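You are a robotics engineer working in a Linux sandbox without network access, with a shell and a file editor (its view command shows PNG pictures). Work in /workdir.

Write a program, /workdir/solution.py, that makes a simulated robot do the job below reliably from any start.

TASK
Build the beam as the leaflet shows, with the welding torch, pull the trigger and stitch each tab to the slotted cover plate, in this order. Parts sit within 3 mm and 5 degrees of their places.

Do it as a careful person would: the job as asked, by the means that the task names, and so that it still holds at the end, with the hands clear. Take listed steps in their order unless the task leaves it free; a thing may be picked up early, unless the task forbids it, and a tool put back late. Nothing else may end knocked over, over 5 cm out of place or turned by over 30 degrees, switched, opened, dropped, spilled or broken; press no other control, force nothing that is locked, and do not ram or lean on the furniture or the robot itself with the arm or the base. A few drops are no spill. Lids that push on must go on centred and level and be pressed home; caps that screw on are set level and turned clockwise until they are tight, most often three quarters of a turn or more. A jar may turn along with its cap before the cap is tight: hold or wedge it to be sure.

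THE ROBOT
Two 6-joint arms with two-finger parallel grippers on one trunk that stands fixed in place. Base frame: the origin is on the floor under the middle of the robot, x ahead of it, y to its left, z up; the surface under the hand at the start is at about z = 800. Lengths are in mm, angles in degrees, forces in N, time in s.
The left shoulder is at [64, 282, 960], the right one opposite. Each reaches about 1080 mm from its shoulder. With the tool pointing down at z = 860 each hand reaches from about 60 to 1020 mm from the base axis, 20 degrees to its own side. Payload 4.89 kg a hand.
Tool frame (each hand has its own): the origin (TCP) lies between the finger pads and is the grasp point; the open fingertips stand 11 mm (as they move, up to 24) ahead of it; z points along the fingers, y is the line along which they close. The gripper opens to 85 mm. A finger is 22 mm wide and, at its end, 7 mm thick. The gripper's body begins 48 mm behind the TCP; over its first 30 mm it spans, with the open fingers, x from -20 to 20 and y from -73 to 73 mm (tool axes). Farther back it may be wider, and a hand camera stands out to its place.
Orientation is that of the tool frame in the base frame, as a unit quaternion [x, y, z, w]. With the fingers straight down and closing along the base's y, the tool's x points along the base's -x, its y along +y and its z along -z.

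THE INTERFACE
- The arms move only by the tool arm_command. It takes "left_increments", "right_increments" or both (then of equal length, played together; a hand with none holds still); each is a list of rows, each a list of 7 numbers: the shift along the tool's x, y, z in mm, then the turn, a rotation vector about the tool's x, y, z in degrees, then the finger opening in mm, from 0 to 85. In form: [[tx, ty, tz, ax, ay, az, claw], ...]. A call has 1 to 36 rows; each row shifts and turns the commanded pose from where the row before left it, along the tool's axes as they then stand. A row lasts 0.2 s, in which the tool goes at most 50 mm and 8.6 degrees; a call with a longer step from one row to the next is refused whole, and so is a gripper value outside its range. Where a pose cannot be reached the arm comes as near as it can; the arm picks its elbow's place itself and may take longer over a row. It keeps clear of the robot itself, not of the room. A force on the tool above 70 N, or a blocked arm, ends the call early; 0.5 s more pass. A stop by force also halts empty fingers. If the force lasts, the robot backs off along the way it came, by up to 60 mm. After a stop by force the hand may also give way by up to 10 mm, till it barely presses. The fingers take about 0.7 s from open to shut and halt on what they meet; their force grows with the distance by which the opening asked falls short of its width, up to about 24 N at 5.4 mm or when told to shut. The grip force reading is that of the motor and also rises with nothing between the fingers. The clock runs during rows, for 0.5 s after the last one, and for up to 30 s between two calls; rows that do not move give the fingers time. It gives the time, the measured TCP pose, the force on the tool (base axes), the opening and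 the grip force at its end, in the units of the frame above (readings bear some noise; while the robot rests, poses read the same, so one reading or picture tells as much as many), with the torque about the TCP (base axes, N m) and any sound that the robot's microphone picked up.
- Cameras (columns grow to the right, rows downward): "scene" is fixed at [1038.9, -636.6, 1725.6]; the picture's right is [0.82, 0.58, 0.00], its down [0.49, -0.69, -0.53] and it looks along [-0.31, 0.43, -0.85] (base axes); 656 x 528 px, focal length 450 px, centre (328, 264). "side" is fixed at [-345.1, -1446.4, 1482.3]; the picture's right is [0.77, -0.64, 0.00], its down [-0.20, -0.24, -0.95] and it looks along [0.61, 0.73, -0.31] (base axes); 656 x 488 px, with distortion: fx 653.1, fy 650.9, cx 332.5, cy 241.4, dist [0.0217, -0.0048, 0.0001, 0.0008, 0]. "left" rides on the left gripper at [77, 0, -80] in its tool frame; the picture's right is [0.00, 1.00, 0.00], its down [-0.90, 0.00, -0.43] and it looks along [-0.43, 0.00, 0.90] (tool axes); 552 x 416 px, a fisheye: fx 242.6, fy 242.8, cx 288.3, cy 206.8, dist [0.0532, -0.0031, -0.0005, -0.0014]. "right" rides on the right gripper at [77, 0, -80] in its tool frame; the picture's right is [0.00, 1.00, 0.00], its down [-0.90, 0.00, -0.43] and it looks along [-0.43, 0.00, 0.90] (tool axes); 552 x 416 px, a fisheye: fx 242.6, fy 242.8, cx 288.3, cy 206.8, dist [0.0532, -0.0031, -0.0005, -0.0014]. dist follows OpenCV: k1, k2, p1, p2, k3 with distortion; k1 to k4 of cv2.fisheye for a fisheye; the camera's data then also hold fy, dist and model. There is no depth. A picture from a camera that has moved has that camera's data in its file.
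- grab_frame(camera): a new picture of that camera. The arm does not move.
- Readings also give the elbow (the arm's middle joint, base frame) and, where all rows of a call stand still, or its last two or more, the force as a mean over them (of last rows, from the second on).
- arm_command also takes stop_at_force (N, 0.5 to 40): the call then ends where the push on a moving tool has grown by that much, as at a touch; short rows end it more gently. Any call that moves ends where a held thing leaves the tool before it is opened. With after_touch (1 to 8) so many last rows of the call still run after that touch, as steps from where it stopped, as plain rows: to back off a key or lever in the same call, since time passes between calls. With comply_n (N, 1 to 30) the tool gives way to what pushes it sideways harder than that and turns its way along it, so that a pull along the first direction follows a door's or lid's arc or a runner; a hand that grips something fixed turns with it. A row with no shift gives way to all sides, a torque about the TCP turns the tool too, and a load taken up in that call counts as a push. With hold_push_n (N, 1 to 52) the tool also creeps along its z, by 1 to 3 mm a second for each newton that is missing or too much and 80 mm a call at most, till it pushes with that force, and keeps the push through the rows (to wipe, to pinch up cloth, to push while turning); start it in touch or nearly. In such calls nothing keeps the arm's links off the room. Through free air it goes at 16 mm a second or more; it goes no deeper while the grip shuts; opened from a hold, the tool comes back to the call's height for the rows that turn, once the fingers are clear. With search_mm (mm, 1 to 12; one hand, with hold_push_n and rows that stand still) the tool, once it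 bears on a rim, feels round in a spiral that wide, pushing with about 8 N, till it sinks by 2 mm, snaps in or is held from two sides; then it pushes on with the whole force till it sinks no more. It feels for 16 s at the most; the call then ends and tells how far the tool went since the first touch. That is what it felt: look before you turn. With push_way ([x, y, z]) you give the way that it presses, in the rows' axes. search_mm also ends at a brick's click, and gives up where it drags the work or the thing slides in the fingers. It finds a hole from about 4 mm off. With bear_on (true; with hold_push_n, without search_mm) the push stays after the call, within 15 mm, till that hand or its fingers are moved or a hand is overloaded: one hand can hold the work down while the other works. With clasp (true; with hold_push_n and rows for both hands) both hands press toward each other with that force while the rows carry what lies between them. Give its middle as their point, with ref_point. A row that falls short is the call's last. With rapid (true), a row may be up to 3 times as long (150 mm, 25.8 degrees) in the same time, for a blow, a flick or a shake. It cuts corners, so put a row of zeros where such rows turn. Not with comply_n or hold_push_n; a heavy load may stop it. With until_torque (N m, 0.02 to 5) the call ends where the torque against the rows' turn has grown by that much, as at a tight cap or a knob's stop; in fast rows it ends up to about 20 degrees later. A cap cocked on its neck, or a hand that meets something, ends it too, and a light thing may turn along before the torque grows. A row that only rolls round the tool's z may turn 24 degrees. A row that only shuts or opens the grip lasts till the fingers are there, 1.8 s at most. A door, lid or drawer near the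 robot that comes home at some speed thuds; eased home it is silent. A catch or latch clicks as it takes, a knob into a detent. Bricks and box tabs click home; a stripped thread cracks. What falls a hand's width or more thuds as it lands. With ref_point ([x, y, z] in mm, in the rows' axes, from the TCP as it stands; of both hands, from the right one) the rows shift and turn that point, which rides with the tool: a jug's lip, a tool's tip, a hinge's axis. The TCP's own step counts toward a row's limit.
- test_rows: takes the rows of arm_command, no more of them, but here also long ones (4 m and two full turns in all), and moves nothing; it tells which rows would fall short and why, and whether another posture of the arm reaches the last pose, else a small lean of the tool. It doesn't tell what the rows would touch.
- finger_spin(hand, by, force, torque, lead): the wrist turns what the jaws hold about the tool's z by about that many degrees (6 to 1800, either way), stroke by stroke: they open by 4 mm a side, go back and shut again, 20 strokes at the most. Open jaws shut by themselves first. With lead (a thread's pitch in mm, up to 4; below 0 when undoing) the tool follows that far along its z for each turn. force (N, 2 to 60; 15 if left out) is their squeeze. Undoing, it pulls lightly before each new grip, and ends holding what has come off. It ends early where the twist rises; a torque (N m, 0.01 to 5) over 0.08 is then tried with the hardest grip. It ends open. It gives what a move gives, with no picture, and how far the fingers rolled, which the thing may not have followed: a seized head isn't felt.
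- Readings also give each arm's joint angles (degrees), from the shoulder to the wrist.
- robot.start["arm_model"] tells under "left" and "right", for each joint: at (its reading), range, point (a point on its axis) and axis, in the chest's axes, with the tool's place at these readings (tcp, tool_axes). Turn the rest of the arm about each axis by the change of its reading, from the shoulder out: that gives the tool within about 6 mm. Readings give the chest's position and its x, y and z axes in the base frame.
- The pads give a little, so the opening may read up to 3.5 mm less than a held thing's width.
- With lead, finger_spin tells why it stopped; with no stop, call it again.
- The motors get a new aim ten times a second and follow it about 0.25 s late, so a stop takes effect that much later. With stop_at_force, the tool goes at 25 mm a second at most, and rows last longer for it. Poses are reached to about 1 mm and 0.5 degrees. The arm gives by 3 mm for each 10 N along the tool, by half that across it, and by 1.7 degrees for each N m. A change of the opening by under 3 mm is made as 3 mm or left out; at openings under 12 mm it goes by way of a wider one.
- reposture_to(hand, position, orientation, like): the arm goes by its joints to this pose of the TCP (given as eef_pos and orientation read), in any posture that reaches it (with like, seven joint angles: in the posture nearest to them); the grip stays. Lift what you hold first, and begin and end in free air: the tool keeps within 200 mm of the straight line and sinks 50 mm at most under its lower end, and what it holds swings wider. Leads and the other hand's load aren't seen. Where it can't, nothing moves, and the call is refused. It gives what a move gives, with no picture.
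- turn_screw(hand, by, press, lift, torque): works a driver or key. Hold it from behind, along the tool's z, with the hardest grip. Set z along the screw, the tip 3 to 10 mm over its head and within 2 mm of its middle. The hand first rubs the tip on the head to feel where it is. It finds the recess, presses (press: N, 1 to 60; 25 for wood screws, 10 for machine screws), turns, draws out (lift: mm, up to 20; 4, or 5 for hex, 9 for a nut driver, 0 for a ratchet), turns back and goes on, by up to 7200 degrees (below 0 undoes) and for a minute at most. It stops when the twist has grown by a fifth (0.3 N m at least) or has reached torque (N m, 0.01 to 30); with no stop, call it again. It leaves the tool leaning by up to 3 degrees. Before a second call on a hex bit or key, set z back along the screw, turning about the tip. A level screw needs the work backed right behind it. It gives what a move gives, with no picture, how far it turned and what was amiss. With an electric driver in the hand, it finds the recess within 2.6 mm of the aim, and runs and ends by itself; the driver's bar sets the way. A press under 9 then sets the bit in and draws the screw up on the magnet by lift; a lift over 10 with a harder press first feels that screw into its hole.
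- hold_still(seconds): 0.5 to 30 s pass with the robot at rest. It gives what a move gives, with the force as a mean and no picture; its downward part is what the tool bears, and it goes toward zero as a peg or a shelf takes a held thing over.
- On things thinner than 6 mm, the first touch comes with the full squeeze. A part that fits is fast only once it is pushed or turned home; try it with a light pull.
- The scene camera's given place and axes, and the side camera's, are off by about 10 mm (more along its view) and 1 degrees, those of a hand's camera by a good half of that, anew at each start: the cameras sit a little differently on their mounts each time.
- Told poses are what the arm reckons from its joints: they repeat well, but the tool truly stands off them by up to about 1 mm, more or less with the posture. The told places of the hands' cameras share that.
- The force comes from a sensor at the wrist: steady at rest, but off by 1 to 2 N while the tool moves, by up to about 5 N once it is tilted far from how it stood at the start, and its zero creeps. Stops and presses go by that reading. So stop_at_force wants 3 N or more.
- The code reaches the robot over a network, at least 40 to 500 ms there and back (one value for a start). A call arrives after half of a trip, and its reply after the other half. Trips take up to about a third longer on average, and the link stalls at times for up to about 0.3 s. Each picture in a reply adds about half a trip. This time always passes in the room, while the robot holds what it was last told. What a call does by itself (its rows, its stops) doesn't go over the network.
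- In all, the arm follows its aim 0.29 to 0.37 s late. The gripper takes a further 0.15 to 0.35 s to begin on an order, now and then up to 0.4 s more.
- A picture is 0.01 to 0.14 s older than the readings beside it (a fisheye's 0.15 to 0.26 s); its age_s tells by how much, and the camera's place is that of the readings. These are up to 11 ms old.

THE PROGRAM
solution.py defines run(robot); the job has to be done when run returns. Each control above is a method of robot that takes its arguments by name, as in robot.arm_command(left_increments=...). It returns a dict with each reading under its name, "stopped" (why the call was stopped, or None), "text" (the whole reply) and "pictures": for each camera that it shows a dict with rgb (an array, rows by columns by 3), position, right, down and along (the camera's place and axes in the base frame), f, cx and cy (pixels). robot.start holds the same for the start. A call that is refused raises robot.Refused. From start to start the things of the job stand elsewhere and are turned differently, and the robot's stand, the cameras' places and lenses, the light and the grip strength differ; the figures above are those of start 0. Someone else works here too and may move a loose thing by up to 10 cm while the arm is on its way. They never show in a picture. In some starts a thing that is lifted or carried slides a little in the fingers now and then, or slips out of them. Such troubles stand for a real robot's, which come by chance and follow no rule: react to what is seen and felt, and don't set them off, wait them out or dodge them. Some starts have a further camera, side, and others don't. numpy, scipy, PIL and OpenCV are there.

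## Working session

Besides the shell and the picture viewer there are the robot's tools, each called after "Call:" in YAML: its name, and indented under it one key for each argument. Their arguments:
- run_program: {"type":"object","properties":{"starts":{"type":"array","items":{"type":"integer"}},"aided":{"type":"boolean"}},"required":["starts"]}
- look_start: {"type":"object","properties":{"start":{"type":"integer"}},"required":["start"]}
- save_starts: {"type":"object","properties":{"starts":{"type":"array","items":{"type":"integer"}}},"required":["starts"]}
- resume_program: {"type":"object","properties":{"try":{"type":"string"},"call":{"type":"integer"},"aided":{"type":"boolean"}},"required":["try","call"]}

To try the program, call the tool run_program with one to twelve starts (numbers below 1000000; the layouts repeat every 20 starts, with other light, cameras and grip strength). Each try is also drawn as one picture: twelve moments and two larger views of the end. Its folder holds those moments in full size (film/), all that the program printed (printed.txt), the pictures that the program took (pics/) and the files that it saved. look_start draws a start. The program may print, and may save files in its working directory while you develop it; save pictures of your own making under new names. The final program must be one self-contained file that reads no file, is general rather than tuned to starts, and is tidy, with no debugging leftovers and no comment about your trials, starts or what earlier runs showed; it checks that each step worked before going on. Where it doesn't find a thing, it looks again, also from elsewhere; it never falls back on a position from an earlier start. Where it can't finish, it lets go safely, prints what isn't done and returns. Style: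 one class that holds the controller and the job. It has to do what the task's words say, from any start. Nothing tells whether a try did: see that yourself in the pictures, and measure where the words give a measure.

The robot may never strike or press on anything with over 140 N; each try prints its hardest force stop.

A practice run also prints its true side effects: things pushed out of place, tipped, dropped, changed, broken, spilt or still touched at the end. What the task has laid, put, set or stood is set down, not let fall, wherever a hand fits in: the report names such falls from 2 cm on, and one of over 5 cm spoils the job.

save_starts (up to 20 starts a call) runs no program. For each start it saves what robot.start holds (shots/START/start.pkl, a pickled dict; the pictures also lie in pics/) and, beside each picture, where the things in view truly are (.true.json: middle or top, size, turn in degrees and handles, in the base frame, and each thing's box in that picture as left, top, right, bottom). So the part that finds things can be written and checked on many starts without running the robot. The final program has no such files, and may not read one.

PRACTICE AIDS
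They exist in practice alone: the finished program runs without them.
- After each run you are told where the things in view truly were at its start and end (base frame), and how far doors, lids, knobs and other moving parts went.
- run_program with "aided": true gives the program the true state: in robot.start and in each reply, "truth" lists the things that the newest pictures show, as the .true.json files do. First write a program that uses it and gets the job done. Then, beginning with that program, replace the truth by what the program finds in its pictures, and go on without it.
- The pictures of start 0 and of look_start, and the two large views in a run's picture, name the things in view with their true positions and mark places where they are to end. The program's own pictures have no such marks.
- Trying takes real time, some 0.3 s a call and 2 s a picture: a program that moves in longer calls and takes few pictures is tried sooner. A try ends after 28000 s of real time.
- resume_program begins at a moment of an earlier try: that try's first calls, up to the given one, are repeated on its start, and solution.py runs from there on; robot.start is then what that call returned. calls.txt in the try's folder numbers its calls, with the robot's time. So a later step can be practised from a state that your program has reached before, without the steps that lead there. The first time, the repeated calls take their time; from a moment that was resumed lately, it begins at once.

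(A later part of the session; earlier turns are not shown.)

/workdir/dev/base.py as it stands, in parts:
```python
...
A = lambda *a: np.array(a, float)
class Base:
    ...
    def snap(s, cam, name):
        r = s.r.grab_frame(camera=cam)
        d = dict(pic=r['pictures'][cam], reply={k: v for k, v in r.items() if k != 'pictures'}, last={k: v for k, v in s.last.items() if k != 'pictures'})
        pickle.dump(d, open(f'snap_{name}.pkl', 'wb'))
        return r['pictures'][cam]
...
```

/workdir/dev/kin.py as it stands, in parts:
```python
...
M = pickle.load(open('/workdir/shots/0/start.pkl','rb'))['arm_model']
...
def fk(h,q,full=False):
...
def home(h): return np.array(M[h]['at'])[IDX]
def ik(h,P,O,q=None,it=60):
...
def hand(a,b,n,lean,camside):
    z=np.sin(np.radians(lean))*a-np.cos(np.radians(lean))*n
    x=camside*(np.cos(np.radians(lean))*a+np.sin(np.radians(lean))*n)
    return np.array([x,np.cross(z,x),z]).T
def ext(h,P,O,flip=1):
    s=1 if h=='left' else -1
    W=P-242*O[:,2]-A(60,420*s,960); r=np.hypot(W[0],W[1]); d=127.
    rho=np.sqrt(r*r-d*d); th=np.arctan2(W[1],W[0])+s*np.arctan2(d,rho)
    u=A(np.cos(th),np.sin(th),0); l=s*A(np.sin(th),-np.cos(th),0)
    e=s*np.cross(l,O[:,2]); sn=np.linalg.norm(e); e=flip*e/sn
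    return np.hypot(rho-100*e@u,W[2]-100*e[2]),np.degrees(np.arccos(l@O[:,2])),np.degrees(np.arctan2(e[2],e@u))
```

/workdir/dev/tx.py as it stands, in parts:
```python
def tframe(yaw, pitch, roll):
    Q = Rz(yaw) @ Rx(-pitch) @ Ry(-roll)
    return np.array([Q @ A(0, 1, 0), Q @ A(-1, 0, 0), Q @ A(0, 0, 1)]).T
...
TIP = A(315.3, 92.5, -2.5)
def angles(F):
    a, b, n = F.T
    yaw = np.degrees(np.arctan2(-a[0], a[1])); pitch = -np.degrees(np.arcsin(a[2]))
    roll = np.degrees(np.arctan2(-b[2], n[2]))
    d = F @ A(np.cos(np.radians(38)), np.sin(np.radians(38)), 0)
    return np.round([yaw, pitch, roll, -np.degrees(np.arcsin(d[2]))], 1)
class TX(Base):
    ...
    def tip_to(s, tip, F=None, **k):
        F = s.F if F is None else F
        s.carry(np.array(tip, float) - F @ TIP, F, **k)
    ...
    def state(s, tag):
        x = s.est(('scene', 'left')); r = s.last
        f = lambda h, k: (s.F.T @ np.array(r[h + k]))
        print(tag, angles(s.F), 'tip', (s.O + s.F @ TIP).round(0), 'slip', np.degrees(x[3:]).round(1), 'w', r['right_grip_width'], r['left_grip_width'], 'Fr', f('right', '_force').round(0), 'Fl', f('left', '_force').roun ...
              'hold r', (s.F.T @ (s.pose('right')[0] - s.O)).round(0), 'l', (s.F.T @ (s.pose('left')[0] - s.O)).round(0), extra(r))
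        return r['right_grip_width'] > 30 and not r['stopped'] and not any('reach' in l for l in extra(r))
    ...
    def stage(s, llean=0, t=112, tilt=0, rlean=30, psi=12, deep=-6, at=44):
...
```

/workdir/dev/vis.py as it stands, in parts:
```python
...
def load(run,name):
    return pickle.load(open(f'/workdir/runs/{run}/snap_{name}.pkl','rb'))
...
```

```bash
cd /workdir; cat dev/tx.py; cat dev/kin.py
```

```text
def tframe(yaw, pitch, roll):
    Q = Rz(yaw) @ Rx(-pitch) @ Ry(-roll)
    return np.array([Q @ A(0, 1, 0), Q @ A(-1, 0, 0), Q @ A(0, 0, 1)]).T
TP = {'welding torch': A(118.4, 41.8, -1), 'torch trigger': A(43.1, 22.7, 0), 'gas nozzle': A(291.3, 73.7, -2)}
TIP = A(315.3, 92.5, -2.5)
def angles(F):
    a, b, n = F.T
    yaw = np.degrees(np.arctan2(-a[0], a[1])); pitch = -np.degrees(np.arcsin(a[2]))
    roll = np.degrees(np.arctan2(-b[2], n[2]))
    d = F @ A(np.cos(np.radians(38)), np.sin(np.radians(38)), 0)
    return np.round([yaw, pitch, roll, -np.degrees(np.arcsin(d[2]))], 1)
class TX(Base):
    def est(s, cams=('scene',)):
        from scipy.optimize import least_squares
        T = {}
        for c in cams:
            for t in s.r.grab_frame(camera=c)['truth']: T[t['name']] = t
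        s.T = T
        def res(x):
            F = s.F @ Rot.from_rotvec(x[3:]).as_matrix(); o = s.O + x[:3]; r = [x[3:] * .5]
            for n, p in TP.items():
                if n in T:
                    if n == 'torch trigger': p = p - A(0, T[n]['now'], 0)
                    r.append(o + F @ p - T[n]['centre'])
                    if 'axis' in T[n]: r.append(100 * (F @ A(0, -1, .04) - T[n]['axis']))
                    if 'handles' in T[n]: r.append(o - T[n]['handles'][0])
            if 'welding torch' in T:
                d = F @ A(.788, .616, -.017); r.append([30 * (np.arccos(-d[2] * -1) - np.radians(T['welding torch']['tilt'])) * 0])
            return np.concatenate(r)
        x = least_squares(res, np.zeros(6)).x
        s.O = s.O + x[:3]; s.F = s.F @ Rot.from_rotvec(x[3:]).as_matrix()
        return x
    def rep(s, tag, cams=('scene',)):
        x = s.est(cams); r = s.last
        print(tag, 'ypr,el', angles(s.F), 'tip', (s.O + s.F @ TIP).round(0), 'slip', np.degrees(x[3:]).round(0), 'seen', ''.join(n.split()[1][1] for n in TP if n in s.T), 'w', r['right_grip_width'], r['left_grip_width'], 'F', r['right_force'], r['left_force'], 'Tq', (s.F.T @ np.array(r['right_torque'])).round(2), 'trig', s.T.get('torch trigger', {}).get('now'), extra(r))
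    def carry(s, O, F, hands=('right',), step=10, turn=3, n=None, still=0, grips=None, **k):
        rv = Rot.from_matrix(F @ s.F.T).as_rotvec()
        t0, t1 = s.O + s.F @ TIP, O + F @ TIP
        n = n or int(max(1, np.ceil(max(np.linalg.norm(O - s.O), np.linalg.norm(t1 - t0)) / step), np.ceil(np.degrees(np.linalg.norm(rv)) / turn)))
        rows = {}
        for h in hands:
            p0, R0 = s.aim[h]; p, R = p0, R0; rows[h] = []
            for i in range(1, n + 1):
                Q = Rot.from_rotvec(rv * i / n).as_matrix()
                q = t0 + (t1 - t0) * i / n + Q @ (p0 - t0); S = Q @ R0
                rows[h].append([float(v) for v in [*(R.T @ (q - p)), *Rot.from_matrix(R.T @ S).as_rotvec(degrees=True), s.grip[h]]]); p, R = q, S
            rows[h] += [[0, 0, 0, 0, 0, 0, s.grip[h]]] * still
            s.aim[h] = (p, R)
        for i in range(0, n + still, 36):
            s.last = s.r.arm_command(**{h + '_increments': rows[h][i:i + 36] for h in hands}, **k)
            if s.last['stopped']:
                print('STOP', s.last['stopped'])
                for h in hands: s.aim[h] = s.pose(h)
                break
        for h in hands:
            e = np.linalg.norm(s.pose(h)[0] - s.aim[h][0])
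            if e > 4: print('off', h, round(e, 1), extra(s.last))
        s.O, s.F = O, F
    def tip_to(s, tip, F=None, **k):
        F = s.F if F is None else F
        s.carry(np.array(tip, float) - F @ TIP, F, **k)
    def take(s, at=0, lean=0, cam=-1):
        s.O, s.F = A(832, -461, 815), tframe(-2.3, 0, 0)
        R = hand(*s.F.T, lean, cam); H = s.O + s.F @ A(at, 0, 1)
        s.go('right', H - 90 * R[:, 2], R, g=65)
        s.go('right', H - (7 + .1 * lean) * R[:, 2], R, step=15)
        s.go('right', g=0, still=5)
    def wrench(s, tag=''):
        F = np.zeros(3); M = np.zeros(3)
        for h in ('left', 'right'):
            f = np.array(s.last[h + '_force']); F += f
            M += np.array(s.last[h + '_torque']) + np.cross((s.pose(h)[0] - s.O) / 1000, f)
        print('   wrench', tag, 'F(abn)', (s.F.T @ F).round(1), 'M about H (abn)', (s.F.T @ M).round(2))
    def adopt(s, O, F):
        s.O, s.F = np.array(O, float), F
        s.grip = {'left': 0, 'right': 0}
        s.est(('scene', 'side')); s.est(('scene', 'side'))
    def inspect(s, R):
        s.go('left', g=62, still=4); s.rep('open')
        s.go('left', s.aim['left'][0] - 100 * s.aim['left'][1][:, 2])
        s.go('left', A(560, 0, 1080), g=85)
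        s.look('left', (635, -130, 857), 140, Rz(-90) @ Ry(-15) @ DOWN, 'bead')
        s.go('left', A(500, 150, 1080), DOWN)
        s.look('left', (790, 440, 1080), 330, Rz(40) @ Ry(-50) @ DOWN, 'panel')
    def neck(s, lean, t=112, deep=0, tilt=0):
        d = s.F @ A(.788, .616, 0); n = Rot.from_rotvec(d * np.radians(tilt)).apply(s.F[:, 2])
        R = hand(d, None, n, lean, 1)
        return s.O + s.F @ TIP - t * d - deep * R[:, 2], R
    def both(s, goal, n, still=0, test=False, **k):
        rows = {}
        for h, (p1, R1) in goal.items():
            p0, R0 = s.aim[h]; rv = Rot.from_matrix(R0.T @ R1).as_rotvec(degrees=True); R = R0; rows[h] = []
            for i in range(n):
                rows[h].append([float(v) for v in [*(R.T @ (p1 - p0) / n), *(rv / n), s.grip[h]]]); R = R @ Rot.from_rotvec(rv / n, degrees=True).as_matrix()
            rows[h] += [[0, 0, 0, 0, 0, 0, s.grip[h]]] * still
            s.aim[h] = (p1, R1)
        s.last = s.r.arm_command(**{h + '_increments': rows[h] for h in rows}, **k)
        if s.last['stopped']: print('STOP', s.last['stopped'])
    def path(s, pts, hands, **k):
        # pts: list of (tip, rows); pure shifts
        t = s.O + s.F @ TIP; rows = {h: [] for h in hands}
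        for q, n in pts:
            for h in hands: rows[h] += [[*map(float, s.aim[h][1].T @ (np.array(q) - t) / n), 0, 0, 0, s.grip[h]]] * n
            for h in hands: s.aim[h] = (s.aim[h][0] + q - t, s.aim[h][1])
            s.O = s.O + q - t; t = np.array(q, float)
        for i in range(0, len(rows[hands[0]]), 36):
            s.last = s.r.arm_command(**{h + '_increments': rows[h][i:i + 36] for h in hands}, **k)
            if s.last['stopped'] or extra(s.last): print('PATH', s.last['stopped'], extra(s.last))
    def both_on(s):
        s.take(-25, 20)
        s.tip_to((753, -144, 830), tframe(-2.3, 0, 0))
        s.tip_to((753, -144, 845), tframe(-2.3, 0, 15))
        s.tip_to((730, -130, 868), tframe(0, 0, 20)); s.est()
        s.tip_to((660, -90, 885), tframe(0, 0, 20)); s.est()
        R = hand(*s.F.T, -42, -1); T = s.O + s.F @ A(46, 4.5, 0)
        s.go('left', A(560, 0, 1080), R, g=65)
        s.go('left', T - 100 * R[:, 2], R, g=65)
        s.go('left', T - 5 * R[:, 2], R, step=15, still=2)
        s.go('left', g=0, still=4); s.rep('pressed', ('scene', 'left'))
    def inspect2(s):
        s.go('left', g=62, still=4)
        s.go('left', s.aim['left'][0] - 100 * s.aim['left'][1][:, 2])
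        s.go('left', A(520, 100, 1100), g=85)
        s.go('right', s.aim['right'][0] + A(90, -90, 0))
        s.look('left', (635, -135, 857), 130, Rz(-90) @ Ry(15) @ DOWN, 'bead')
        s.look('left', (635, -235, 857), 130, Rz(-90) @ Ry(5) @ DOWN, 'bead2')
        s.go('left', A(500, 150, 1080), DOWN)
        s.look('left', (790, 440, 1080), 330, Rz(40) @ Ry(-50) @ DOWN, 'panel')
    def pivot(s, h, deg):
        p, R = s.aim[h]
        s.go(h, p, R @ Ry(deg), turn=3, still=1)
    def state(s, tag):
        x = s.est(('scene', 'left')); r = s.last
        f = lambda h, k: (s.F.T @ np.array(r[h + k]))
        print(tag, angles(s.F), 'tip', (s.O + s.F @ TIP).round(0), 'slip', np.degrees(x[3:]).round(1), 'w', r['right_grip_width'], r['left_grip_width'], 'Fr', f('right', '_force').round(0), 'Fl', f('left', '_force').round(0), 'Tr', f('right', '_torque').round(2), 'Tl', f('left', '_torque').round(2),
              'hold r', (s.F.T @ (s.pose('right')[0] - s.O)).round(0), 'l', (s.F.T @ (s.pose('left')[0] - s.O)).round(0), extra(r))
        return r['right_grip_width'] > 30 and not r['stopped'] and not any('reach' in l for l in extra(r))
    def inspect3(s, panel=True):
        B = ('left', 'right')
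        s.grip = {h: 0 for h in B}
        s.both({h: (s.aim[h][0] + A(50, 0, 0), s.aim[h][1]) for h in B}, 4)
        s.grip = {h: 75 for h in B}; s.both(dict(s.aim), 1, still=5); s.aim = {h: s.pose(h) for h in B}
        s.both({h: (s.aim[h][0] + A(-60, 60 if h == 'left' else -60, 60), s.aim[h][1]) for h in B}, 4)
        for h, p, like in (('left', [450, 250, 1100], [-1.8, 12.6, 0, 87, 100, 90, -2]), ('right', [537, -313, 1100], [-3, -1.5, 0, 105, 103, 90, -3])):
            try: s.last = s.r.reposture_to(hand=h, position=p, orientation=[0, 1, 0, 0], like=like)
            except Exception as e: print(h, e)
        s.aim = {h: s.pose(h) for h in B}
        s.look('right', (635, -135, 857), 130, Ry(-10) @ DOWN, 'bead')
        s.look('right', (635, -235, 857), 130, Ry(-10) @ DOWN, 'bead2')
        s.look('left', (790, 440, 1080), 330, Rz(40) @ Ry(-50) @ DOWN, 'panel')
    def stage(s, llean=0, t=112, tilt=0, rlean=30, psi=12, deep=-6, at=44):
        C = ('scene', 'left')
        s.take(-5, 15, 1)
        s.carry(s.O + A(0, 0, 30), tframe(0, -8, 0)); s.est()
        s.carry(A(635 + 135, -185 - 170, 852), tframe(6, -12, 0)); s.est()
        s.carry(A(635 + 135, -185 - 170, 840), tframe(6, -12, 0), step=3, still=2); s.est()
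        P, R = s.neck(llean, t, -2, tilt)
        s.go('left', P - 110 * R[:, 2], R, g=55); s.est(C)
        P, R = s.neck(llean, t, -2, tilt)
        s.go('left', P, R, step=15, still=1)
        s.go('left', g=0, still=5)
        s.go('right', g=62, still=4); s.est(C)
        a, b, n = s.F.T; c, d = np.cos(np.radians(psi)), np.sin(np.radians(psi))
        R = hand(a, None, c * n - d * b, rlean, 1); T = s.O + s.F @ A(at, 2, 0) - deep * R[:, 2]
        s.go('right', T, R, step=10, turn=5, still=1)
        s.go('right', g=0, still=5); s.state('staged')
from base import *
M = pickle.load(open('/workdir/shots/0/start.pkl','rb'))['arm_model']
CH = A(0,0,960)
IDX=[0,1,3,4,5,6]
def fk(h,q,full=False):
    m=M[h]; R=np.eye(3); t=np.zeros(3); ax=[]; pt=[]
    for i,v in zip(IDX,q):
        a=np.array(m['axis'][i]); a=a/np.linalg.norm(a); p=np.array(m['point'][i])
        ax.append(R@a); pt.append(R@p+t+CH)
        Q=Rot.from_rotvec(a*np.radians(v-m['at'][i])).as_matrix()
        t=t+R@(p-Q@p); R=R@Q
    P=R@np.array(m['tcp'])+t+CH; O=R@np.array(m['tool_axes']).T
    return (P,O,np.array(ax),np.array(pt)) if full else (P,O)
def home(h): return np.array(M[h]['at'])[IDX]
def ik(h,P,O,q=None,it=60):
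    q=home(h) if q is None else q.copy(); rg=np.array(M[h]['range'])[IDX]
    for k in range(it):
        p,o,ax,pt=fk(h,q,True)
        e=np.r_[P-p,200*Rot.from_matrix(O@o.T).as_rotvec()]
        if np.linalg.norm(e)<0.1: break
        J=np.vstack([np.cross(ax,p-pt).T,200*ax.T])
        d=np.degrees(np.linalg.solve(J.T@J+25*np.eye(6),J.T@e)); d*=min(1,12/np.abs(d).max())
        q=np.clip(q+d,rg[:,0],rg[:,1])
    return q,np.linalg.norm(e)
def torch_frame(yaw,gam,roll):
    a=A(0,1,0); b=A(-1,0,0); n=A(0,0,1)
    Q=Rz(yaw)@Ry(-roll)@Rz(gam)
    return Q@a,Q@b,Q@n
def hand(a,b,n,lean,camside):
    z=np.sin(np.radians(lean))*a-np.cos(np.radians(lean))*n
    x=camside*(np.cos(np.radians(lean))*a+np.sin(np.radians(lean))*n)
    return np.array([x,np.cross(z,x),z]).T
def ext(h,P,O,flip=1):
    s=1 if h=='left' else -1
    W=P-242*O[:,2]-A(60,420*s,960); r=np.hypot(W[0],W[1]); d=127.
    rho=np.sqrt(r*r-d*d); th=np.arctan2(W[1],W[0])+s*np.arctan2(d,rho)
    u=A(np.cos(th),np.sin(th),0); l=s*A(np.sin(th),-np.cos(th),0)
    e=s*np.cross(l,O[:,2]); sn=np.linalg.norm(e); e=flip*e/sn
    return np.hypot(rho-100*e@u,W[2]-100*e[2]),np.degrees(np.arccos(l@O[:,2])),np.degrees(np.arctan2(e[2],e@u))
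```

View /workdir/start0/pics/000_scene.png

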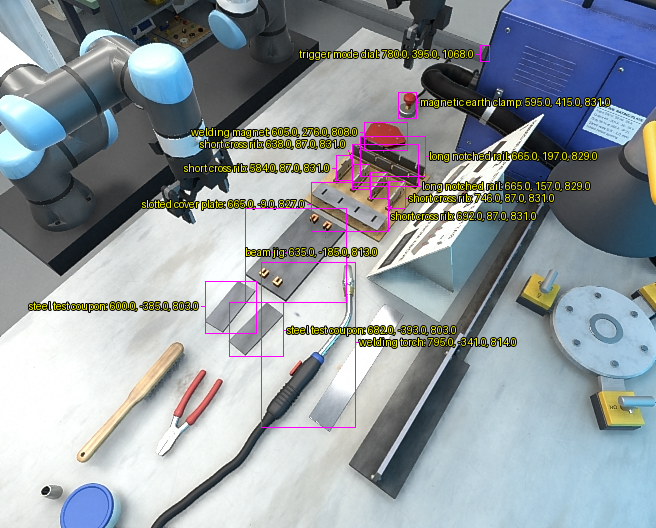

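View /workdir/start0/pics/000_side.png

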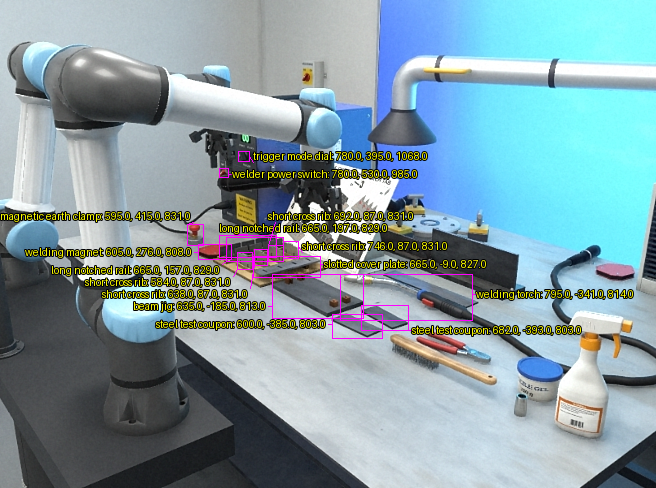

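```bash
cd /workdir; cat dev/vis.py; ls pics runs/012_start0 runs/012_start0/film runs/002_start0; cat dev/e5.py; python -c "
import json
for t in json.load(open('shots/0/pics/000_scene.true.json')): print(t)
" | cut -c1-330
```

```text
import numpy as np, cv2, pickle, json
from PIL import Image
def load(run,name):
    return pickle.load(open(f'/workdir/runs/{run}/snap_{name}.pkl','rb'))
def loadpic(path):
    d=json.load(open(path+'.json')); d={k:(np.array(v) if isinstance(v,list) else v) for k,v in d.items()}
    d['rgb']=np.array(Image.open(path+'.png').convert('RGB')); return d
def proj(p,P):
    P=np.asarray(P,float); d=P-np.asarray(p['position'])
    x,y,z=d@np.asarray(p['right']),d@np.asarray(p['down']),d@np.asarray(p['along'])
    fy=p.get('fy',p['f'])
    if p.get('model')=='fisheye':
        r=np.hypot(x,y); th=np.arctan2(r,z); k=p['dist']; t2=th*th
        td=th*(1+t2*(k[0]+t2*(k[1]+t2*(k[2]+t2*k[3])))); s=td/np.maximum(r,1e-9)
        return np.stack([p['cx']+p['f']*x*s,p['cy']+fy*y*s],-1)
    x,y=x/z,y/z
    if 'dist' in p:
        k=p['dist']; r2=x*x+y*y; s=1+r2*(k[0]+r2*(k[1]+r2*k[4]))
        x,y=x*s+2*k[2]*x*y+k[3]*(r2+2*x*x),y*s+k[2]*(r2+2*y*y)+2*k[3]*x*y
    return np.stack([p['cx']+p['f']*x,p['cy']+fy*y],-1)
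def ortho(p,o,u,v,ur,vr,s=4):
    U,V=np.meshgrid(np.arange(ur[0],ur[1],1/s),np.arange(vr[0],vr[1],1/s))
    P=np.asarray(o,float)+U[...,None]*np.asarray(u,float)+V[...,None]*np.asarray(v,float)
    q=proj(p,P).astype(np.float32)
    return cv2.remap(p['rgb'],q[...,0],q[...,1],cv2.INTER_CUBIC)
def grid(ims,cols,out,scale=1):
    ims=[cv2.resize(i,None,fx=scale,fy=scale,interpolation=cv2.INTER_CUBIC) if scale!=1 else i for i in ims]
    h=max(i.shape[0] for i in ims); w=max(i.shape[1] for i in ims); rows=(len(ims)+cols-1)//cols
    W=np.zeros((h*rows,w*cols,3),np.uint8)
    for k,i in enumerate(ims): W[h*(k//cols):h*(k//cols)+i.shape[0],w*(k%cols):w*(k%cols)+i.shape[1]]=i
    Image.fromarray(W).save('/workdir/pics/'+out)
def ruled(im,ur,vr,s,step=10):
    im=im.copy()
    for u in np.arange(np.ceil(ur[0]/step)*step,ur[1],step):
        x=int(round((u-ur[0])*s)); cv2.line(im,(x,0),(x,8),(255,255,0),1); cv2.putText(im,str(int(u)),(x-10,20),0,0.35,(255,255,0),1)
    for v in np.arange(np.ceil(vr[0]/step)*step,vr[1],step):
        y=int(round((v-vr[0])*s)); cv2.line(im,(0,y),(8,y),(255,255,0),1); cv2.putText(im,str(int(v)),(10,y+4),0,0.35,(255,255,0),1)
    return im
def ro(p,o,u,v,ur,vr,s=4,step=10,gain=1):
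    im=ortho(p,o,u,v,ur,vr,s)
    if gain!=1: im=(255*(im/255.)**(1/gain)).astype(np.uint8)
    return ruled(im,ur,vr,s,step)
pics:
a.png
b.png
b1.png
beads.png
gb.png
glow.png
m0.png
m1.png
r11.png
r12.png
r13.png
tq.png

runs/002_start0:
calls.txt
film
film.png
pics
printed.txt
snap_board0.pkl
snap_board1.pkl
snap_board2.pkl
snap_jig0.pkl
snap_jig1.pkl
snap_leaf0.pkl
snap_leaf1.pkl
snap_leaf2.pkl
snap_leaf3.pkl
snap_leaf4.pkl
snap_leaf5.pkl
snap_leaf6.pkl
snap_torch0.pkl
snap_torch1.pkl
solution.py

runs/012_start0:
calls.txt
film
film.png
pics
printed.txt
snap_a.pkl
snap_a0.pkl
snap_a2.pkl
snap_as.pkl
snap_as0.pkl
snap_l0.pkl
snap_r0.pkl
solution.py

runs/012_start0/film:
00_165s.png
01_183s.png
02_195s.png
03_198s.png
04_205s.png
05_212s.png
06_216s.png
07_224s.png
08_229s.png
09_232s.png
10_238s.png
11_241s.png
def run(robot):
    b = Base(robot); b.quiet = True
    T = robot.start['truth']
    def get(n, T): return [t for t in T if t['name'] == n]
    J = np.array(get('beam jig', T)[0]['centre']); J[2] = 0
    BASE = {'left': A(60, 420, 0), 'right': A(60, -420, 0)}
    PARK = {'left': A(450, 330, 1050), 'right': A(450, -380, 1050)}
    for h in PARK: b.go(h, PARK[h], DOWN)
    def near(T, n, p):
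        c = get(n, T)
        return min(c, key=lambda t: np.linalg.norm(np.array(t['centre']) - p)) if c else None
    def truth(h):
        return robot.grab_frame(camera=h)['truth']
    rails = sorted(get('long notched rail', T), key=lambda t: t['centre'][1])
    ribs = sorted(get('short cross rib', T), key=lambda t: t['centre'][0])
    jobs = [(rails[0], A(20, 0, 0)), (rails[1], A(-20, 0, 0))] + [(r, A(0, y, 0)) for r, y in zip(ribs, (-75, -25, 25, 75))] + [(get('slotted cover plate', T)[0], A(0, 0, 0))]
    cur = None
    for t, off in jobs:
        n = t['name']; p = np.array(t['centre']); q = J + off
        d = {h: max(np.linalg.norm((p - BASE[h])[:2]), np.linalg.norm((q - BASE[h])[:2])) for h in BASE}
        h = 'left' if d['left'] < 900 else min(d, key=d.get)
        if cur and cur != h: b.go(cur, PARK[cur], DOWN)
        cur = h
        zp, zq, op = (838, 863, 70) if 'cover' in n else (855, 856, 22)
        Rp = Rz(t['yaw']) @ DOWN; Rq = DOWN if 'rib' in n else Rz(-90) @ DOWN
        b.go(h, A(p[0], p[1], 900), Rp, g=op)
        tt = truth(h); t2 = near(tt, n, p)
        if t2['centre'] != t['centre']: print('MOVED', t['centre'], t2['centre'], t2['yaw'])
        p = np.array(t2['centre']); Rp = Rz(t2['yaw']) @ DOWN
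        b.go(h, A(p[0], p[1], 900), Rp, g=op)
        b.go(h, A(p[0], p[1], zp), Rp, step=10, stop_at_force=8)
        b.go(h, g=0, still=5)
        b.go(h, A(p[0], p[1], 910), step=15)
        b.go(h, A(q[0], q[1], 910), Rq, still=1)
        tt = truth(h); P, R = b.pose(h); t3 = near(tt, n, P - A(0, 0, 25))
        jig = get('beam jig', tt)
        print(n, h, round(d[h]), 'in hand', (np.array(t3['centre']) - P).round(1), t3['yaw'], t3['tilt'], 'w', b.last[h + '_grip_width'], b.last[h + '_finger_force'], 'jig', jig and (jig[0]['centre'], jig[0]['yaw']))
        e = (np.array(t3['centre']) - P) * [1, 1, 0]
        if np.linalg.norm(e) < 1.6: e = e * 0
        b.go(h, A(q[0], q[1], zq - 3) - e, step=4, stop_at_force=8)
        print('   end', (b.pose(h)[0] - A(q[0], q[1], zq)).round(1), b.last[h + '_force'])
        b.go(h, g=op if 'cover' in n else 16, still=3)
        b.go(h, b.aim[h][0] * [1, 1, 0] + A(0, 0, 910), step=15)
    b.go(cur, J + A(0, 0, 930), DOWN, g=85, still=2)
    b.snap(cur, 'end')
    for t in truth(cur):
        if t['name'] in ('long notched rail', 'short cross rib', 'slotted cover plate', 'beam jig'): print(t['name'], np.array(t['centre']) - J, t['yaw'], t['tilt'])
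    b.go(cur, PARK[cur], DOWN)
time_s
things
```

```bash
cd /workdir/dev; cat e20.py; python -c "
from kin import *
np.set_printoptions(suppress=True,precision=1)
for h in ('left',):
    p,o,ax,pt=fk(h,home(h),True); print(p); print(np.c_[ax,pt]); print(M[h]['range'])
"; sed -n 100,116p ../runs/014_start0/calls.txt | cut -c1-150
```

```text
def run(robot):
    b = TX(robot); b.quiet = True
    B = ('left', 'right')
    b.stage()
    for q in ((3, -9, 10, 930), (0, -8, 25, 930), (0, -6, 40, 925), (0, -3, 52, 915), (0, 2, 62, 900), (0, 7, 70, 890), (0, 10, 78, 890)):
        b.tip_to((650, -109, q[3]), tframe(*q[:3]), hands=B, still=3)
        if not b.state(str(q)): break
    b.snap('scene', 'a'); b.snap('side', 'as'); b.snap('left', 'l'); b.snap('right', 'r')
[ 643.1  303.6 1065.7]
[[   0.     0.    -1.    60.   420.   960. ]
 [  -0.     1.     0.    64.2  282.1  960. ]
 [  -0.     1.     0.   152.9  415.8 1374.8]
 [   0.    -1.     0.   538.9  427.7 1307.6]
 [   1.     0.     0.   542.8  300.7 1307.6]
 [  -0.     0.     1.   642.9  303.7 1207.8]]
[[-170.0, 170.0], [-95.0, 112.0], [0.0, 0.0], [2.0, 164.0], [-66.0, 273.0], [-170.0, 170.0], [-175.0, 175.0]]
100 201.8 s grab_frame
101 205.3 s arm_command
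102 205.5 s grab_frame
103 205.8 s grab_frame
104 208.0 s arm_command
105 208.2 s grab_frame
106 208.5 s grab_frame
107 211.1 s arm_command
108 211.3 s grab_frame
109 211.6 s grab_frame
110 212.0 s grab_frame
111 215.6 s arm_command
112 215.8 s grab_frame
113 216.2 s grab_frame
114 219.3 s arm_command
115 219.5 s grab_frame
116 219.9 s grab_frame
```

View /workdir/runs/024_start0/film.png

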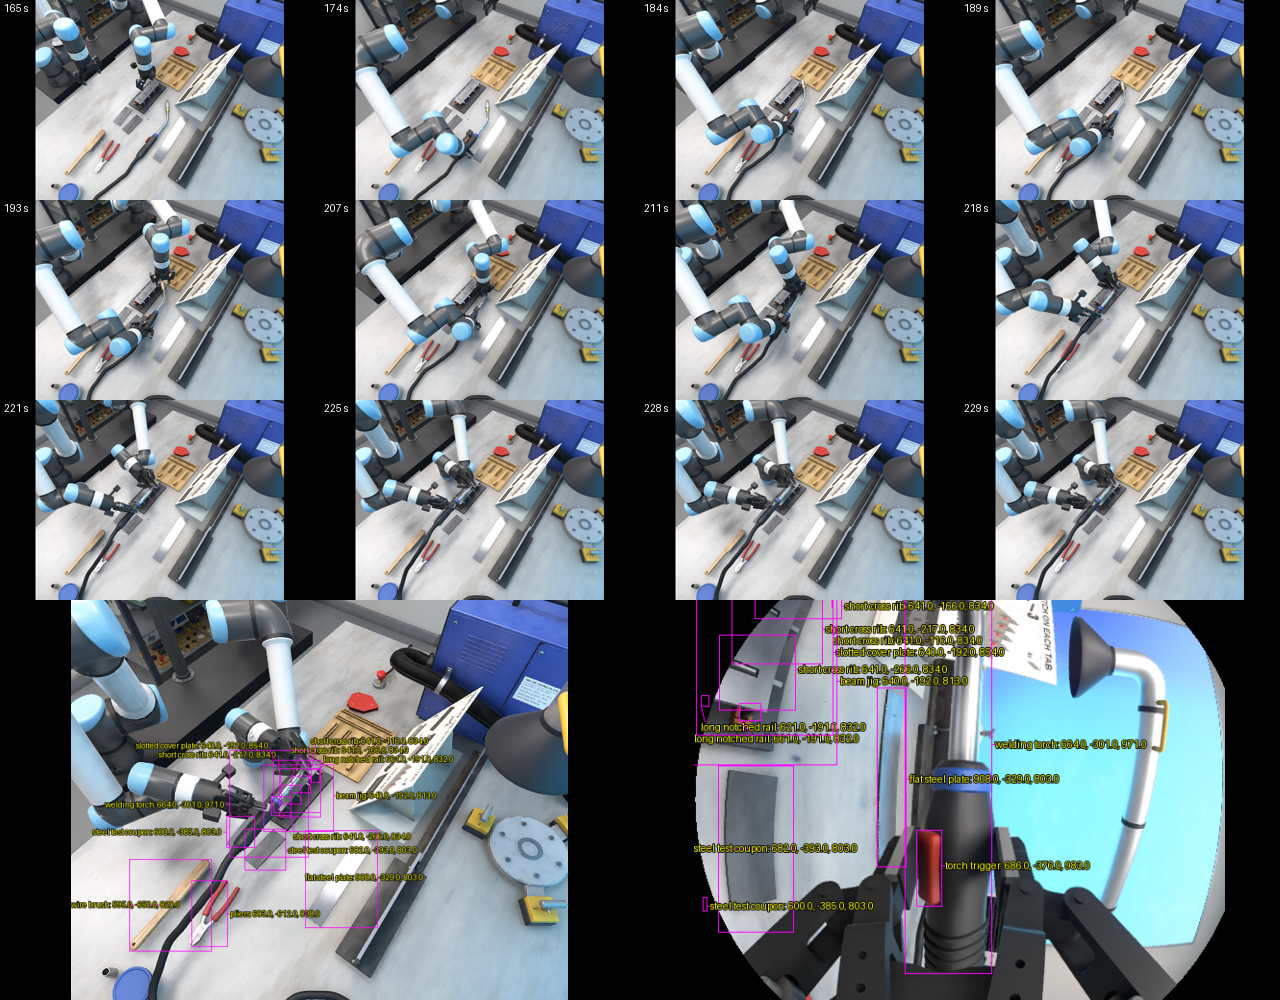

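```bash
cd /workdir/dev; cat > k3.py <<'EOF'
from kin import *
exec(open('tx.py').read().split('class TX')[0])
np.set_printoptions(suppress=True,precision=0,linewidth=200)
def skel(h,q):
    P,O,ax,pt=fk(h,q,True)
    w1=pt[4]; w2=P-242*O[:,2]
    T=lambda *v:P+O@A(*v)
    return {'upper':(pt[1],pt[2]-ax[2]*(ax[2]@(pt[2]-pt[1])),58),'fore':(pt[2],pt[3],45),'w0':(pt[3]+15*ax[3],w1,45),'w1':(w1-15*ax[4],w2,45),'w2':(w2-15*O[:,2],T(0,0,-130),42),
      'body':(T(0,0,-130),T(0,0,-85),38),'cam':(T(77,-10,-88),T(77,10,-88),20),'f1':(T(0,50,-60),T(0,22,10),12),'f2':(T(0,-50,-60),T(0,-22,10),12)}
def pts(c): return np.linspace(c[0],c[1],9)
def low(S): return min(((min(c[0][2],c[1][2])-c[2],k) for k,c in S.items() if k[0]!='f' or k=='fore'))
def gap(S,T): return min(((np.linalg.norm(pts(c)[:,None]-pts(d)[None],axis=2).min()-c[2]-d[2],k+'-'+l) for k,c in S.items() for l,d in T.items()))
def leaf(S,J):
    best=1e9
    for k,c in S.items():
        for p in pts(c):
            q=p-J; d=np.linalg.norm([max(0,180+max(0,p[2]-800)*.3-q[0]),max(0,35-q[1],q[1]-455),max(0,p[2]-1065)])-c[2]; best=min(best,d)
    return best
def neck(F,O,lean,t,tilt):
    d=F@A(.788,.616,0); n=Rot.from_rotvec(d*np.radians(tilt)).apply(F[:,2]); return O+F@TIP-t*d,hand(d,None,n,lean,1)
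def grip(F,O,at,lean,cam,psi):
    a,b,n=F.T; return O+F@A(at,0,0),hand(a,None,np.cos(np.radians(psi))*n-np.sin(np.radians(psi))*b,lean,cam)
JS=[A(635,-185,0),A(685,-185,0),A(735,-135,0),A(585,-135,0),A(585,-35,0),A(685,15,0)]
def solve(h,P,R):
    # roll of the last joint is free here: pick the nearest solution
    q,e=ik(h,P,R,it=120)
    return q,e
def check(ypr,L,Rr,Js=JS,tabs=(-75,75)):
    F=tframe(*ypr); w=dict(extl=0,extr=0,zl=1e9,zr=1e9,gap=1e9,leaf=1e9,err=0); qs=[]
    for J in Js:
        for y in tabs:
            O=J+A(0,y,857)-F@TIP; S={}; qq=[]
            for h,f in (('left',L),('right',Rr)):
                P,R=f(F,O); q,e=solve(h,P,R); S[h]=skel(h,q); qq+=list(q)
                w['ext'+h[0]]=max(w['ext'+h[0]],ext(h,P,R)[0]); w['z'+h[0]]=min(w['z'+h[0]],low(S[h])[0]); w['err']=max(w['err'],e); w['leaf']=min(w['leaf'],leaf(S[h],J))
            w['gap']=min(w['gap'],gap(S['left'],S['right'])[0]); qs.append(qq)
    qs=np.array(qs)
    return {k:round(v) for k,v in w.items()},qs.min(0),qs.max(0)
if __name__=='__main__':
    for ypr in ((-10,25,40),(-15,35,25),(-20,45,15),(-10,45,15),(-25,30,35),(-30,40,30)):
        print(ypr,angles(tframe(*ypr))[3],'H',-tframe(*ypr)@TIP)
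        for lean,tilt in ((0,0),(0,20),(0,-20),(20,0),(20,20)):
            w,a,b=check(ypr,lambda F,O:neck(F,O,lean,105,tilt),lambda F,O:grip(F,O,40,30,1,0),JS[1:4])
            print('  neck',lean,tilt,w,a[3:6],b[3:6])
        for lean,psi in ((-40,0),(-25,0),(-25,-25)):
            w,a,b=check(ypr,lambda F,O:grip(F,O,50,lean,-1,psi),lambda F,O:grip(F,O,-60,25,-1,0),JS[1:4])
            print('  P',lean,psi,w,a[3:6],b[3:6])
EOF
time python k3.py
```

```text
(-10, 25, 40) 43.8 H [  23. -268.  189.]
  neck 0 0 {'extl': 752, 'extr': 522, 'zl': 902, 'zr': 902, 'gap': 109, 'leaf': 146, 'err': 0} [155.  83. -23.] [181.  95. -11.]
  neck 0 20 {'extl': 758, 'extr': 522, 'zl': 902, 'zr': 902, 'gap': 132, 'leaf': 145, 'err': 0} [145.  61. -30.] [169.  71. -17.]
  neck 0 -20 {'extl': 771, 'extr': 522, 'zl': 902, 'zr': 902, 'gap': 90, 'leaf': 151, 'err': 0} [157. 106. -19.] [188. 119.  -8.]
  neck 20 0 {'extl': 811, 'extr': 522, 'zl': 902, 'zr': 902, 'gap': 69, 'leaf': 147, 'err': 0} [114.  92. -22.] [149.  99.  -8.]
  neck 20 20 {'extl': 820, 'extr': 522, 'zl': 902, 'zr': 902, 'gap': 100, 'leaf': 145, 'err': 42} [ 98.  74. -34.] [138.  78. -20.]
  P -40 0 {'extl': 856, 'extr': 523, 'zl': 811, 'zr': 902, 'gap': 75, 'leaf': 176, 'err': 88} [151.  50. 130.] [200.  65. 136.]
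  P -25 0 {'extl': 850, 'extr': 523, 'zl': 779, 'zr': 902, 'gap': 61, 'leaf': 205, 'err': 230} [134.  65. 126.] [185.  79. 134.]
  P -25 -25 {'extl': 857, 'extr': 523, 'zl': 773, 'zr': 902, 'gap': 65, 'leaf': 241, 'err': 217} [160.  82. 122.] [211.  97. 125.]
(-15, 35, 25) 41.7 H [  19. -248.  215.]
  neck 0 0 {'extl': 767, 'extr': 606, 'zl': 902, 'zr': 902, 'gap': 109, 'leaf': 140, 'err': 0} [141.  62. -29.] [166.  71. -15.]
  neck 0 20 {'extl': 797, 'extr': 606, 'zl': 902, 'zr': 902, 'gap': 132, 'leaf': 122, 'err': 0} [121.  44. -43.] [146.  49. -24.]
  neck 0 -20 {'extl': 760, 'extr': 606, 'zl': 902, 'zr': 902, 'gap': 90, 'leaf': 141, 'err': 0} [151.  84. -22.] [177.  95. -10.]
  neck 20 0 {'extl': 831, 'extr': 606, 'zl': 818, 'zr': 902, 'gap': 69, 'leaf': 140, 'err': 167} [ 88.  74. -33.] [134.  78. -19.]
  neck 20 20 {'extl': 864, 'extr': 606, 'zl': 705, 'zr': 902, 'gap': 100, 'leaf': 106, 'err': 324} [ 62.  59. -50.] [116.  60. -34.]
  P -40 0 {'extl': 874, 'extr': 604, 'zl': 795, 'zr': 902, 'gap': 75, 'leaf': 125, 'err': 366} [154.  30. 139.] [195.  44. 147.]
  P -25 0 {'extl': 857, 'extr': 604, 'zl': 825, 'zr': 902, 'gap': 61, 'leaf': 167, 'err': 139} [127.  43. 127.] [175.  55. 138.]
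  P -25 -25 {'extl': 837, 'extr': 604, 'zl': 805, 'zr': 902, 'gap': 65, 'leaf': 192, 'err': 136} [153.  61. 132.] [205.  77. 136.]
(-20, 45, 15) 42.1 H [  13. -222.  242.]
  neck 0 0 {'extl': 790, 'extr': 682, 'zl': 902, 'zr': 902, 'gap': 109, 'leaf': 126, 'err': 0} [126.  46. -41.] [150.  52. -23.]
  neck 0 20 {'extl': 836, 'extr': 682, 'zl': 771, 'zr': 902, 'gap': 132, 'leaf': 65, 'err': 168} [ 81.  33. -64.] [126.  34. -39.]
  neck 0 -20 {'extl': 762, 'extr': 682, 'zl': 902, 'zr': 902, 'gap': 90, 'leaf': 140, 'err': 0} [144.  65. -28.] [168.  75. -14.]
  neck 20 0 {'extl': 856, 'extr': 682, 'zl': 760, 'zr': 902, 'gap': 69, 'leaf': 121, 'err': 301} [ 71.  61. -47.] [120.  62. -32.]
  neck 20 20 {'extl': 907, 'extr': 682, 'zl': 590, 'zr': 902, 'gap': 100, 'leaf': 41, 'err': 677} [-66.  36. -67.] [ 93.  51. -51.]
  P -40 0 {'extl': 911, 'extr': 688, 'zl': 692, 'zr': 902, 'gap': 75, 'leaf': 67, 'err': 416} [148.  13. 153.] [199.  27. 162.]
  P -25 0 {'extl': 870, 'extr': 688, 'zl': 781, 'zr': 902, 'gap': 61, 'leaf': 129, 'err': 316} [119.  25. 122.] [166.  36. 141.]
  P -25 -25 {'extl': 836, 'extr': 688, 'zl': 822, 'zr': 902, 'gap': 65, 'leaf': 165, 'err': 231} [153.  42. 140.] [203.  58. 145.]
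(-10, 45, 15) 42.1 H [  52. -217.  242.]
  neck 0 0 {'extl': 776, 'extr': 698, 'zl': 902, 'zr': 902, 'gap': 109, 'leaf': 126, 'err': 0} [137.  50. -28.] [161.  58. -12.]
  neck 0 20 {'extl': 809, 'extr': 698, 'zl': 898, 'zr': 902, 'gap': 132, 'leaf': 103, 'err': 0} [113.  33. -47.] [144.  37. -23.]
  neck 0 -20 {'extl': 760, 'extr': 698, 'zl': 902, 'zr': 902, 'gap': 90, 'leaf': 130, 'err': 0} [147.  71. -19.] [172.  82.  -6.]
  neck 20 0 {'extl': 841, 'extr': 698, 'zl': 834, 'zr': 902, 'gap': 69, 'leaf': 119, 'err': 223} [ 84.  62. -36.] [127.  65. -21.]
  neck 20 20 {'extl': 878, 'extr': 698, 'zl': 657, 'zr': 902, 'gap': 100, 'leaf': 56, 'err': 391} [ 48.  47. -57.] [105.  49. -39.]
  P -40 0 {'extl': 902, 'extr': 708, 'zl': 687, 'zr': 902, 'gap': 75, 'leaf': 74, 'err': 411} [152.  23. 160.] [204.  37. 164.]
  P -25 0 {'extl': 869, 'extr': 708, 'zl': 873, 'zr': 902, 'gap': 61, 'leaf': 132, 'err': 348} [134.  32. 136.] [177.  44. 148.]
  P -25 -25 {'extl': 840, 'extr': 708, 'zl': 861, 'zr': 902, 'gap': 65, 'leaf': 171, 'err': 99} [158.  53. 144.] [205.  68. 148.]
(-25, 30, 35) 44.4 H [ -36. -254.  205.]
  neck 0 0 {'extl': 747, 'extr': 521, 'zl': 902, 'zr': 902, 'gap': 109, 'leaf': 159, 'err': 0} [151.  64. -36.] [174.  75. -22.]
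  neck 0 20 {'extl': 781, 'extr': 521, 'zl': 902, 'zr': 902, 'gap': 132, 'leaf': 144, 'err': 0} [128.  47. -49.] [151.  54. -32.]
  neck 0 -20 {'extl': 742, 'extr': 521, 'zl': 902, 'zr': 902, 'gap': 90, 'leaf': 161, 'err': 0} [162.  85. -29.] [188.  99. -17.]
  neck 20 0 {'extl': 805, 'extr': 521, 'zl': 902, 'zr': 902, 'gap': 69, 'leaf': 159, 'err': 0} [114.  78. -38.] [144.  84. -24.]
  neck 20 20 {'extl': 840, 'extr': 521, 'zl': 785, 'zr': 902, 'gap': 100, 'leaf': 143, 'err': 192} [ 78.  64. -53.] [125.  67. -38.]
  P -40 0 {'extl': 850, 'extr': 505, 'zl': 816, 'zr': 902, 'gap': 75, 'leaf': 160, 'err': 261} [147.  30. 126.] [196.  44. 136.]
  P -25 0 {'extl': 831, 'extr': 505, 'zl': 902, 'zr': 902, 'gap': 61, 'leaf': 218, 'err': 154} [139.  45. 118.] [180.  58. 129.]
  P -25 -25 {'extl': 817, 'extr': 505, 'zl': 902, 'zr': 902, 'gap': 65, 'leaf': 238, 'err': 0} [171.  60. 124.] [212.  76. 128.]
(-30, 40, 30) 47.9 H [ -37. -222.  240.]
  neck 0 0 {'extl': 757, 'extr': 594, 'zl': 902, 'zr': 902, 'gap': 109, 'leaf': 153, 'err': 0} [144.  50. -41.] [166.  59. -25.]
  neck 0 20 {'extl': 801, 'extr': 594, 'zl': 902, 'zr': 902, 'gap': 132, 'leaf': 129, 'err': 0} [112.  36. -62.] [140.  40. -39.]
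  neck 0 -20 {'extl': 733, 'extr': 594, 'zl': 902, 'zr': 902, 'gap': 90, 'leaf': 158, 'err': 0} [161.  69. -30.] [184.  82. -18.]
  neck 20 0 {'extl': 811, 'extr': 594, 'zl': 902, 'zr': 902, 'gap': 69, 'leaf': 151, 'err': 0} [105.  65. -46.] [137.  70. -31.]
  neck 20 20 {'extl': 860, 'extr': 594, 'zl': 721, 'zr': 902, 'gap': 100, 'leaf': 100, 'err': 307} [ 60.  54. -65.] [111.  54. -48.]
  P -40 0 {'extl': 869, 'extr': 587, 'zl': 715, 'zr': 902, 'gap': 75, 'leaf': 116, 'err': 260} [150.  16. 138.] [201.  30. 148.]
  P -25 0 {'extl': 832, 'extr': 587, 'zl': 894, 'zr': 902, 'gap': 61, 'leaf': 162, 'err': 56} [133.  29. 118.] [177.  42. 133.]
  P -25 -25 {'extl': 809, 'extr': 587, 'zl': 902, 'zr': 902, 'gap': 65, 'leaf': 211, 'err': 0} [178.  45. 134.] [214.  62. 137.]
real	0m6.901s
user	0m7.060s
sys	0m0.045s
```

```bash
cd /workdir; cat > dev/e21.py <<'EOF'
def run(robot):
    b = TX(robot); b.quiet = True
    B = ('left', 'right')
    b.stage(llean=0, t=104, tilt=0, rlean=25, psi=8, deep=-2, at=38)
    for q in ((2, -4, 0, 690, -100, 925), (-5, 8, 8, 660, -120, 915), (-12, 18, 20, 645, -140, 905), (-17, 25, 30, 640, -160, 890), (-20, 28, 38, 635, -160, 875), (-20, 28, 38, 635, -260, 875), (-20, 28, 38, 635, -110, 875), (-20, 28, 38, 635, -260, 875)):
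        b.tip_to(q[3:], tframe(*q[:3]), hands=B, still=3)
        if not b.state(str(q[:3])): break
    b.snap('scene', 'a'); b.snap('side', 'as'); b.snap('left', 'l'); b.snap('right', 'r')
EOF
cat dev/base.py dev/tx.py dev/e21.py > solution.py
```

```text
(no output)
```

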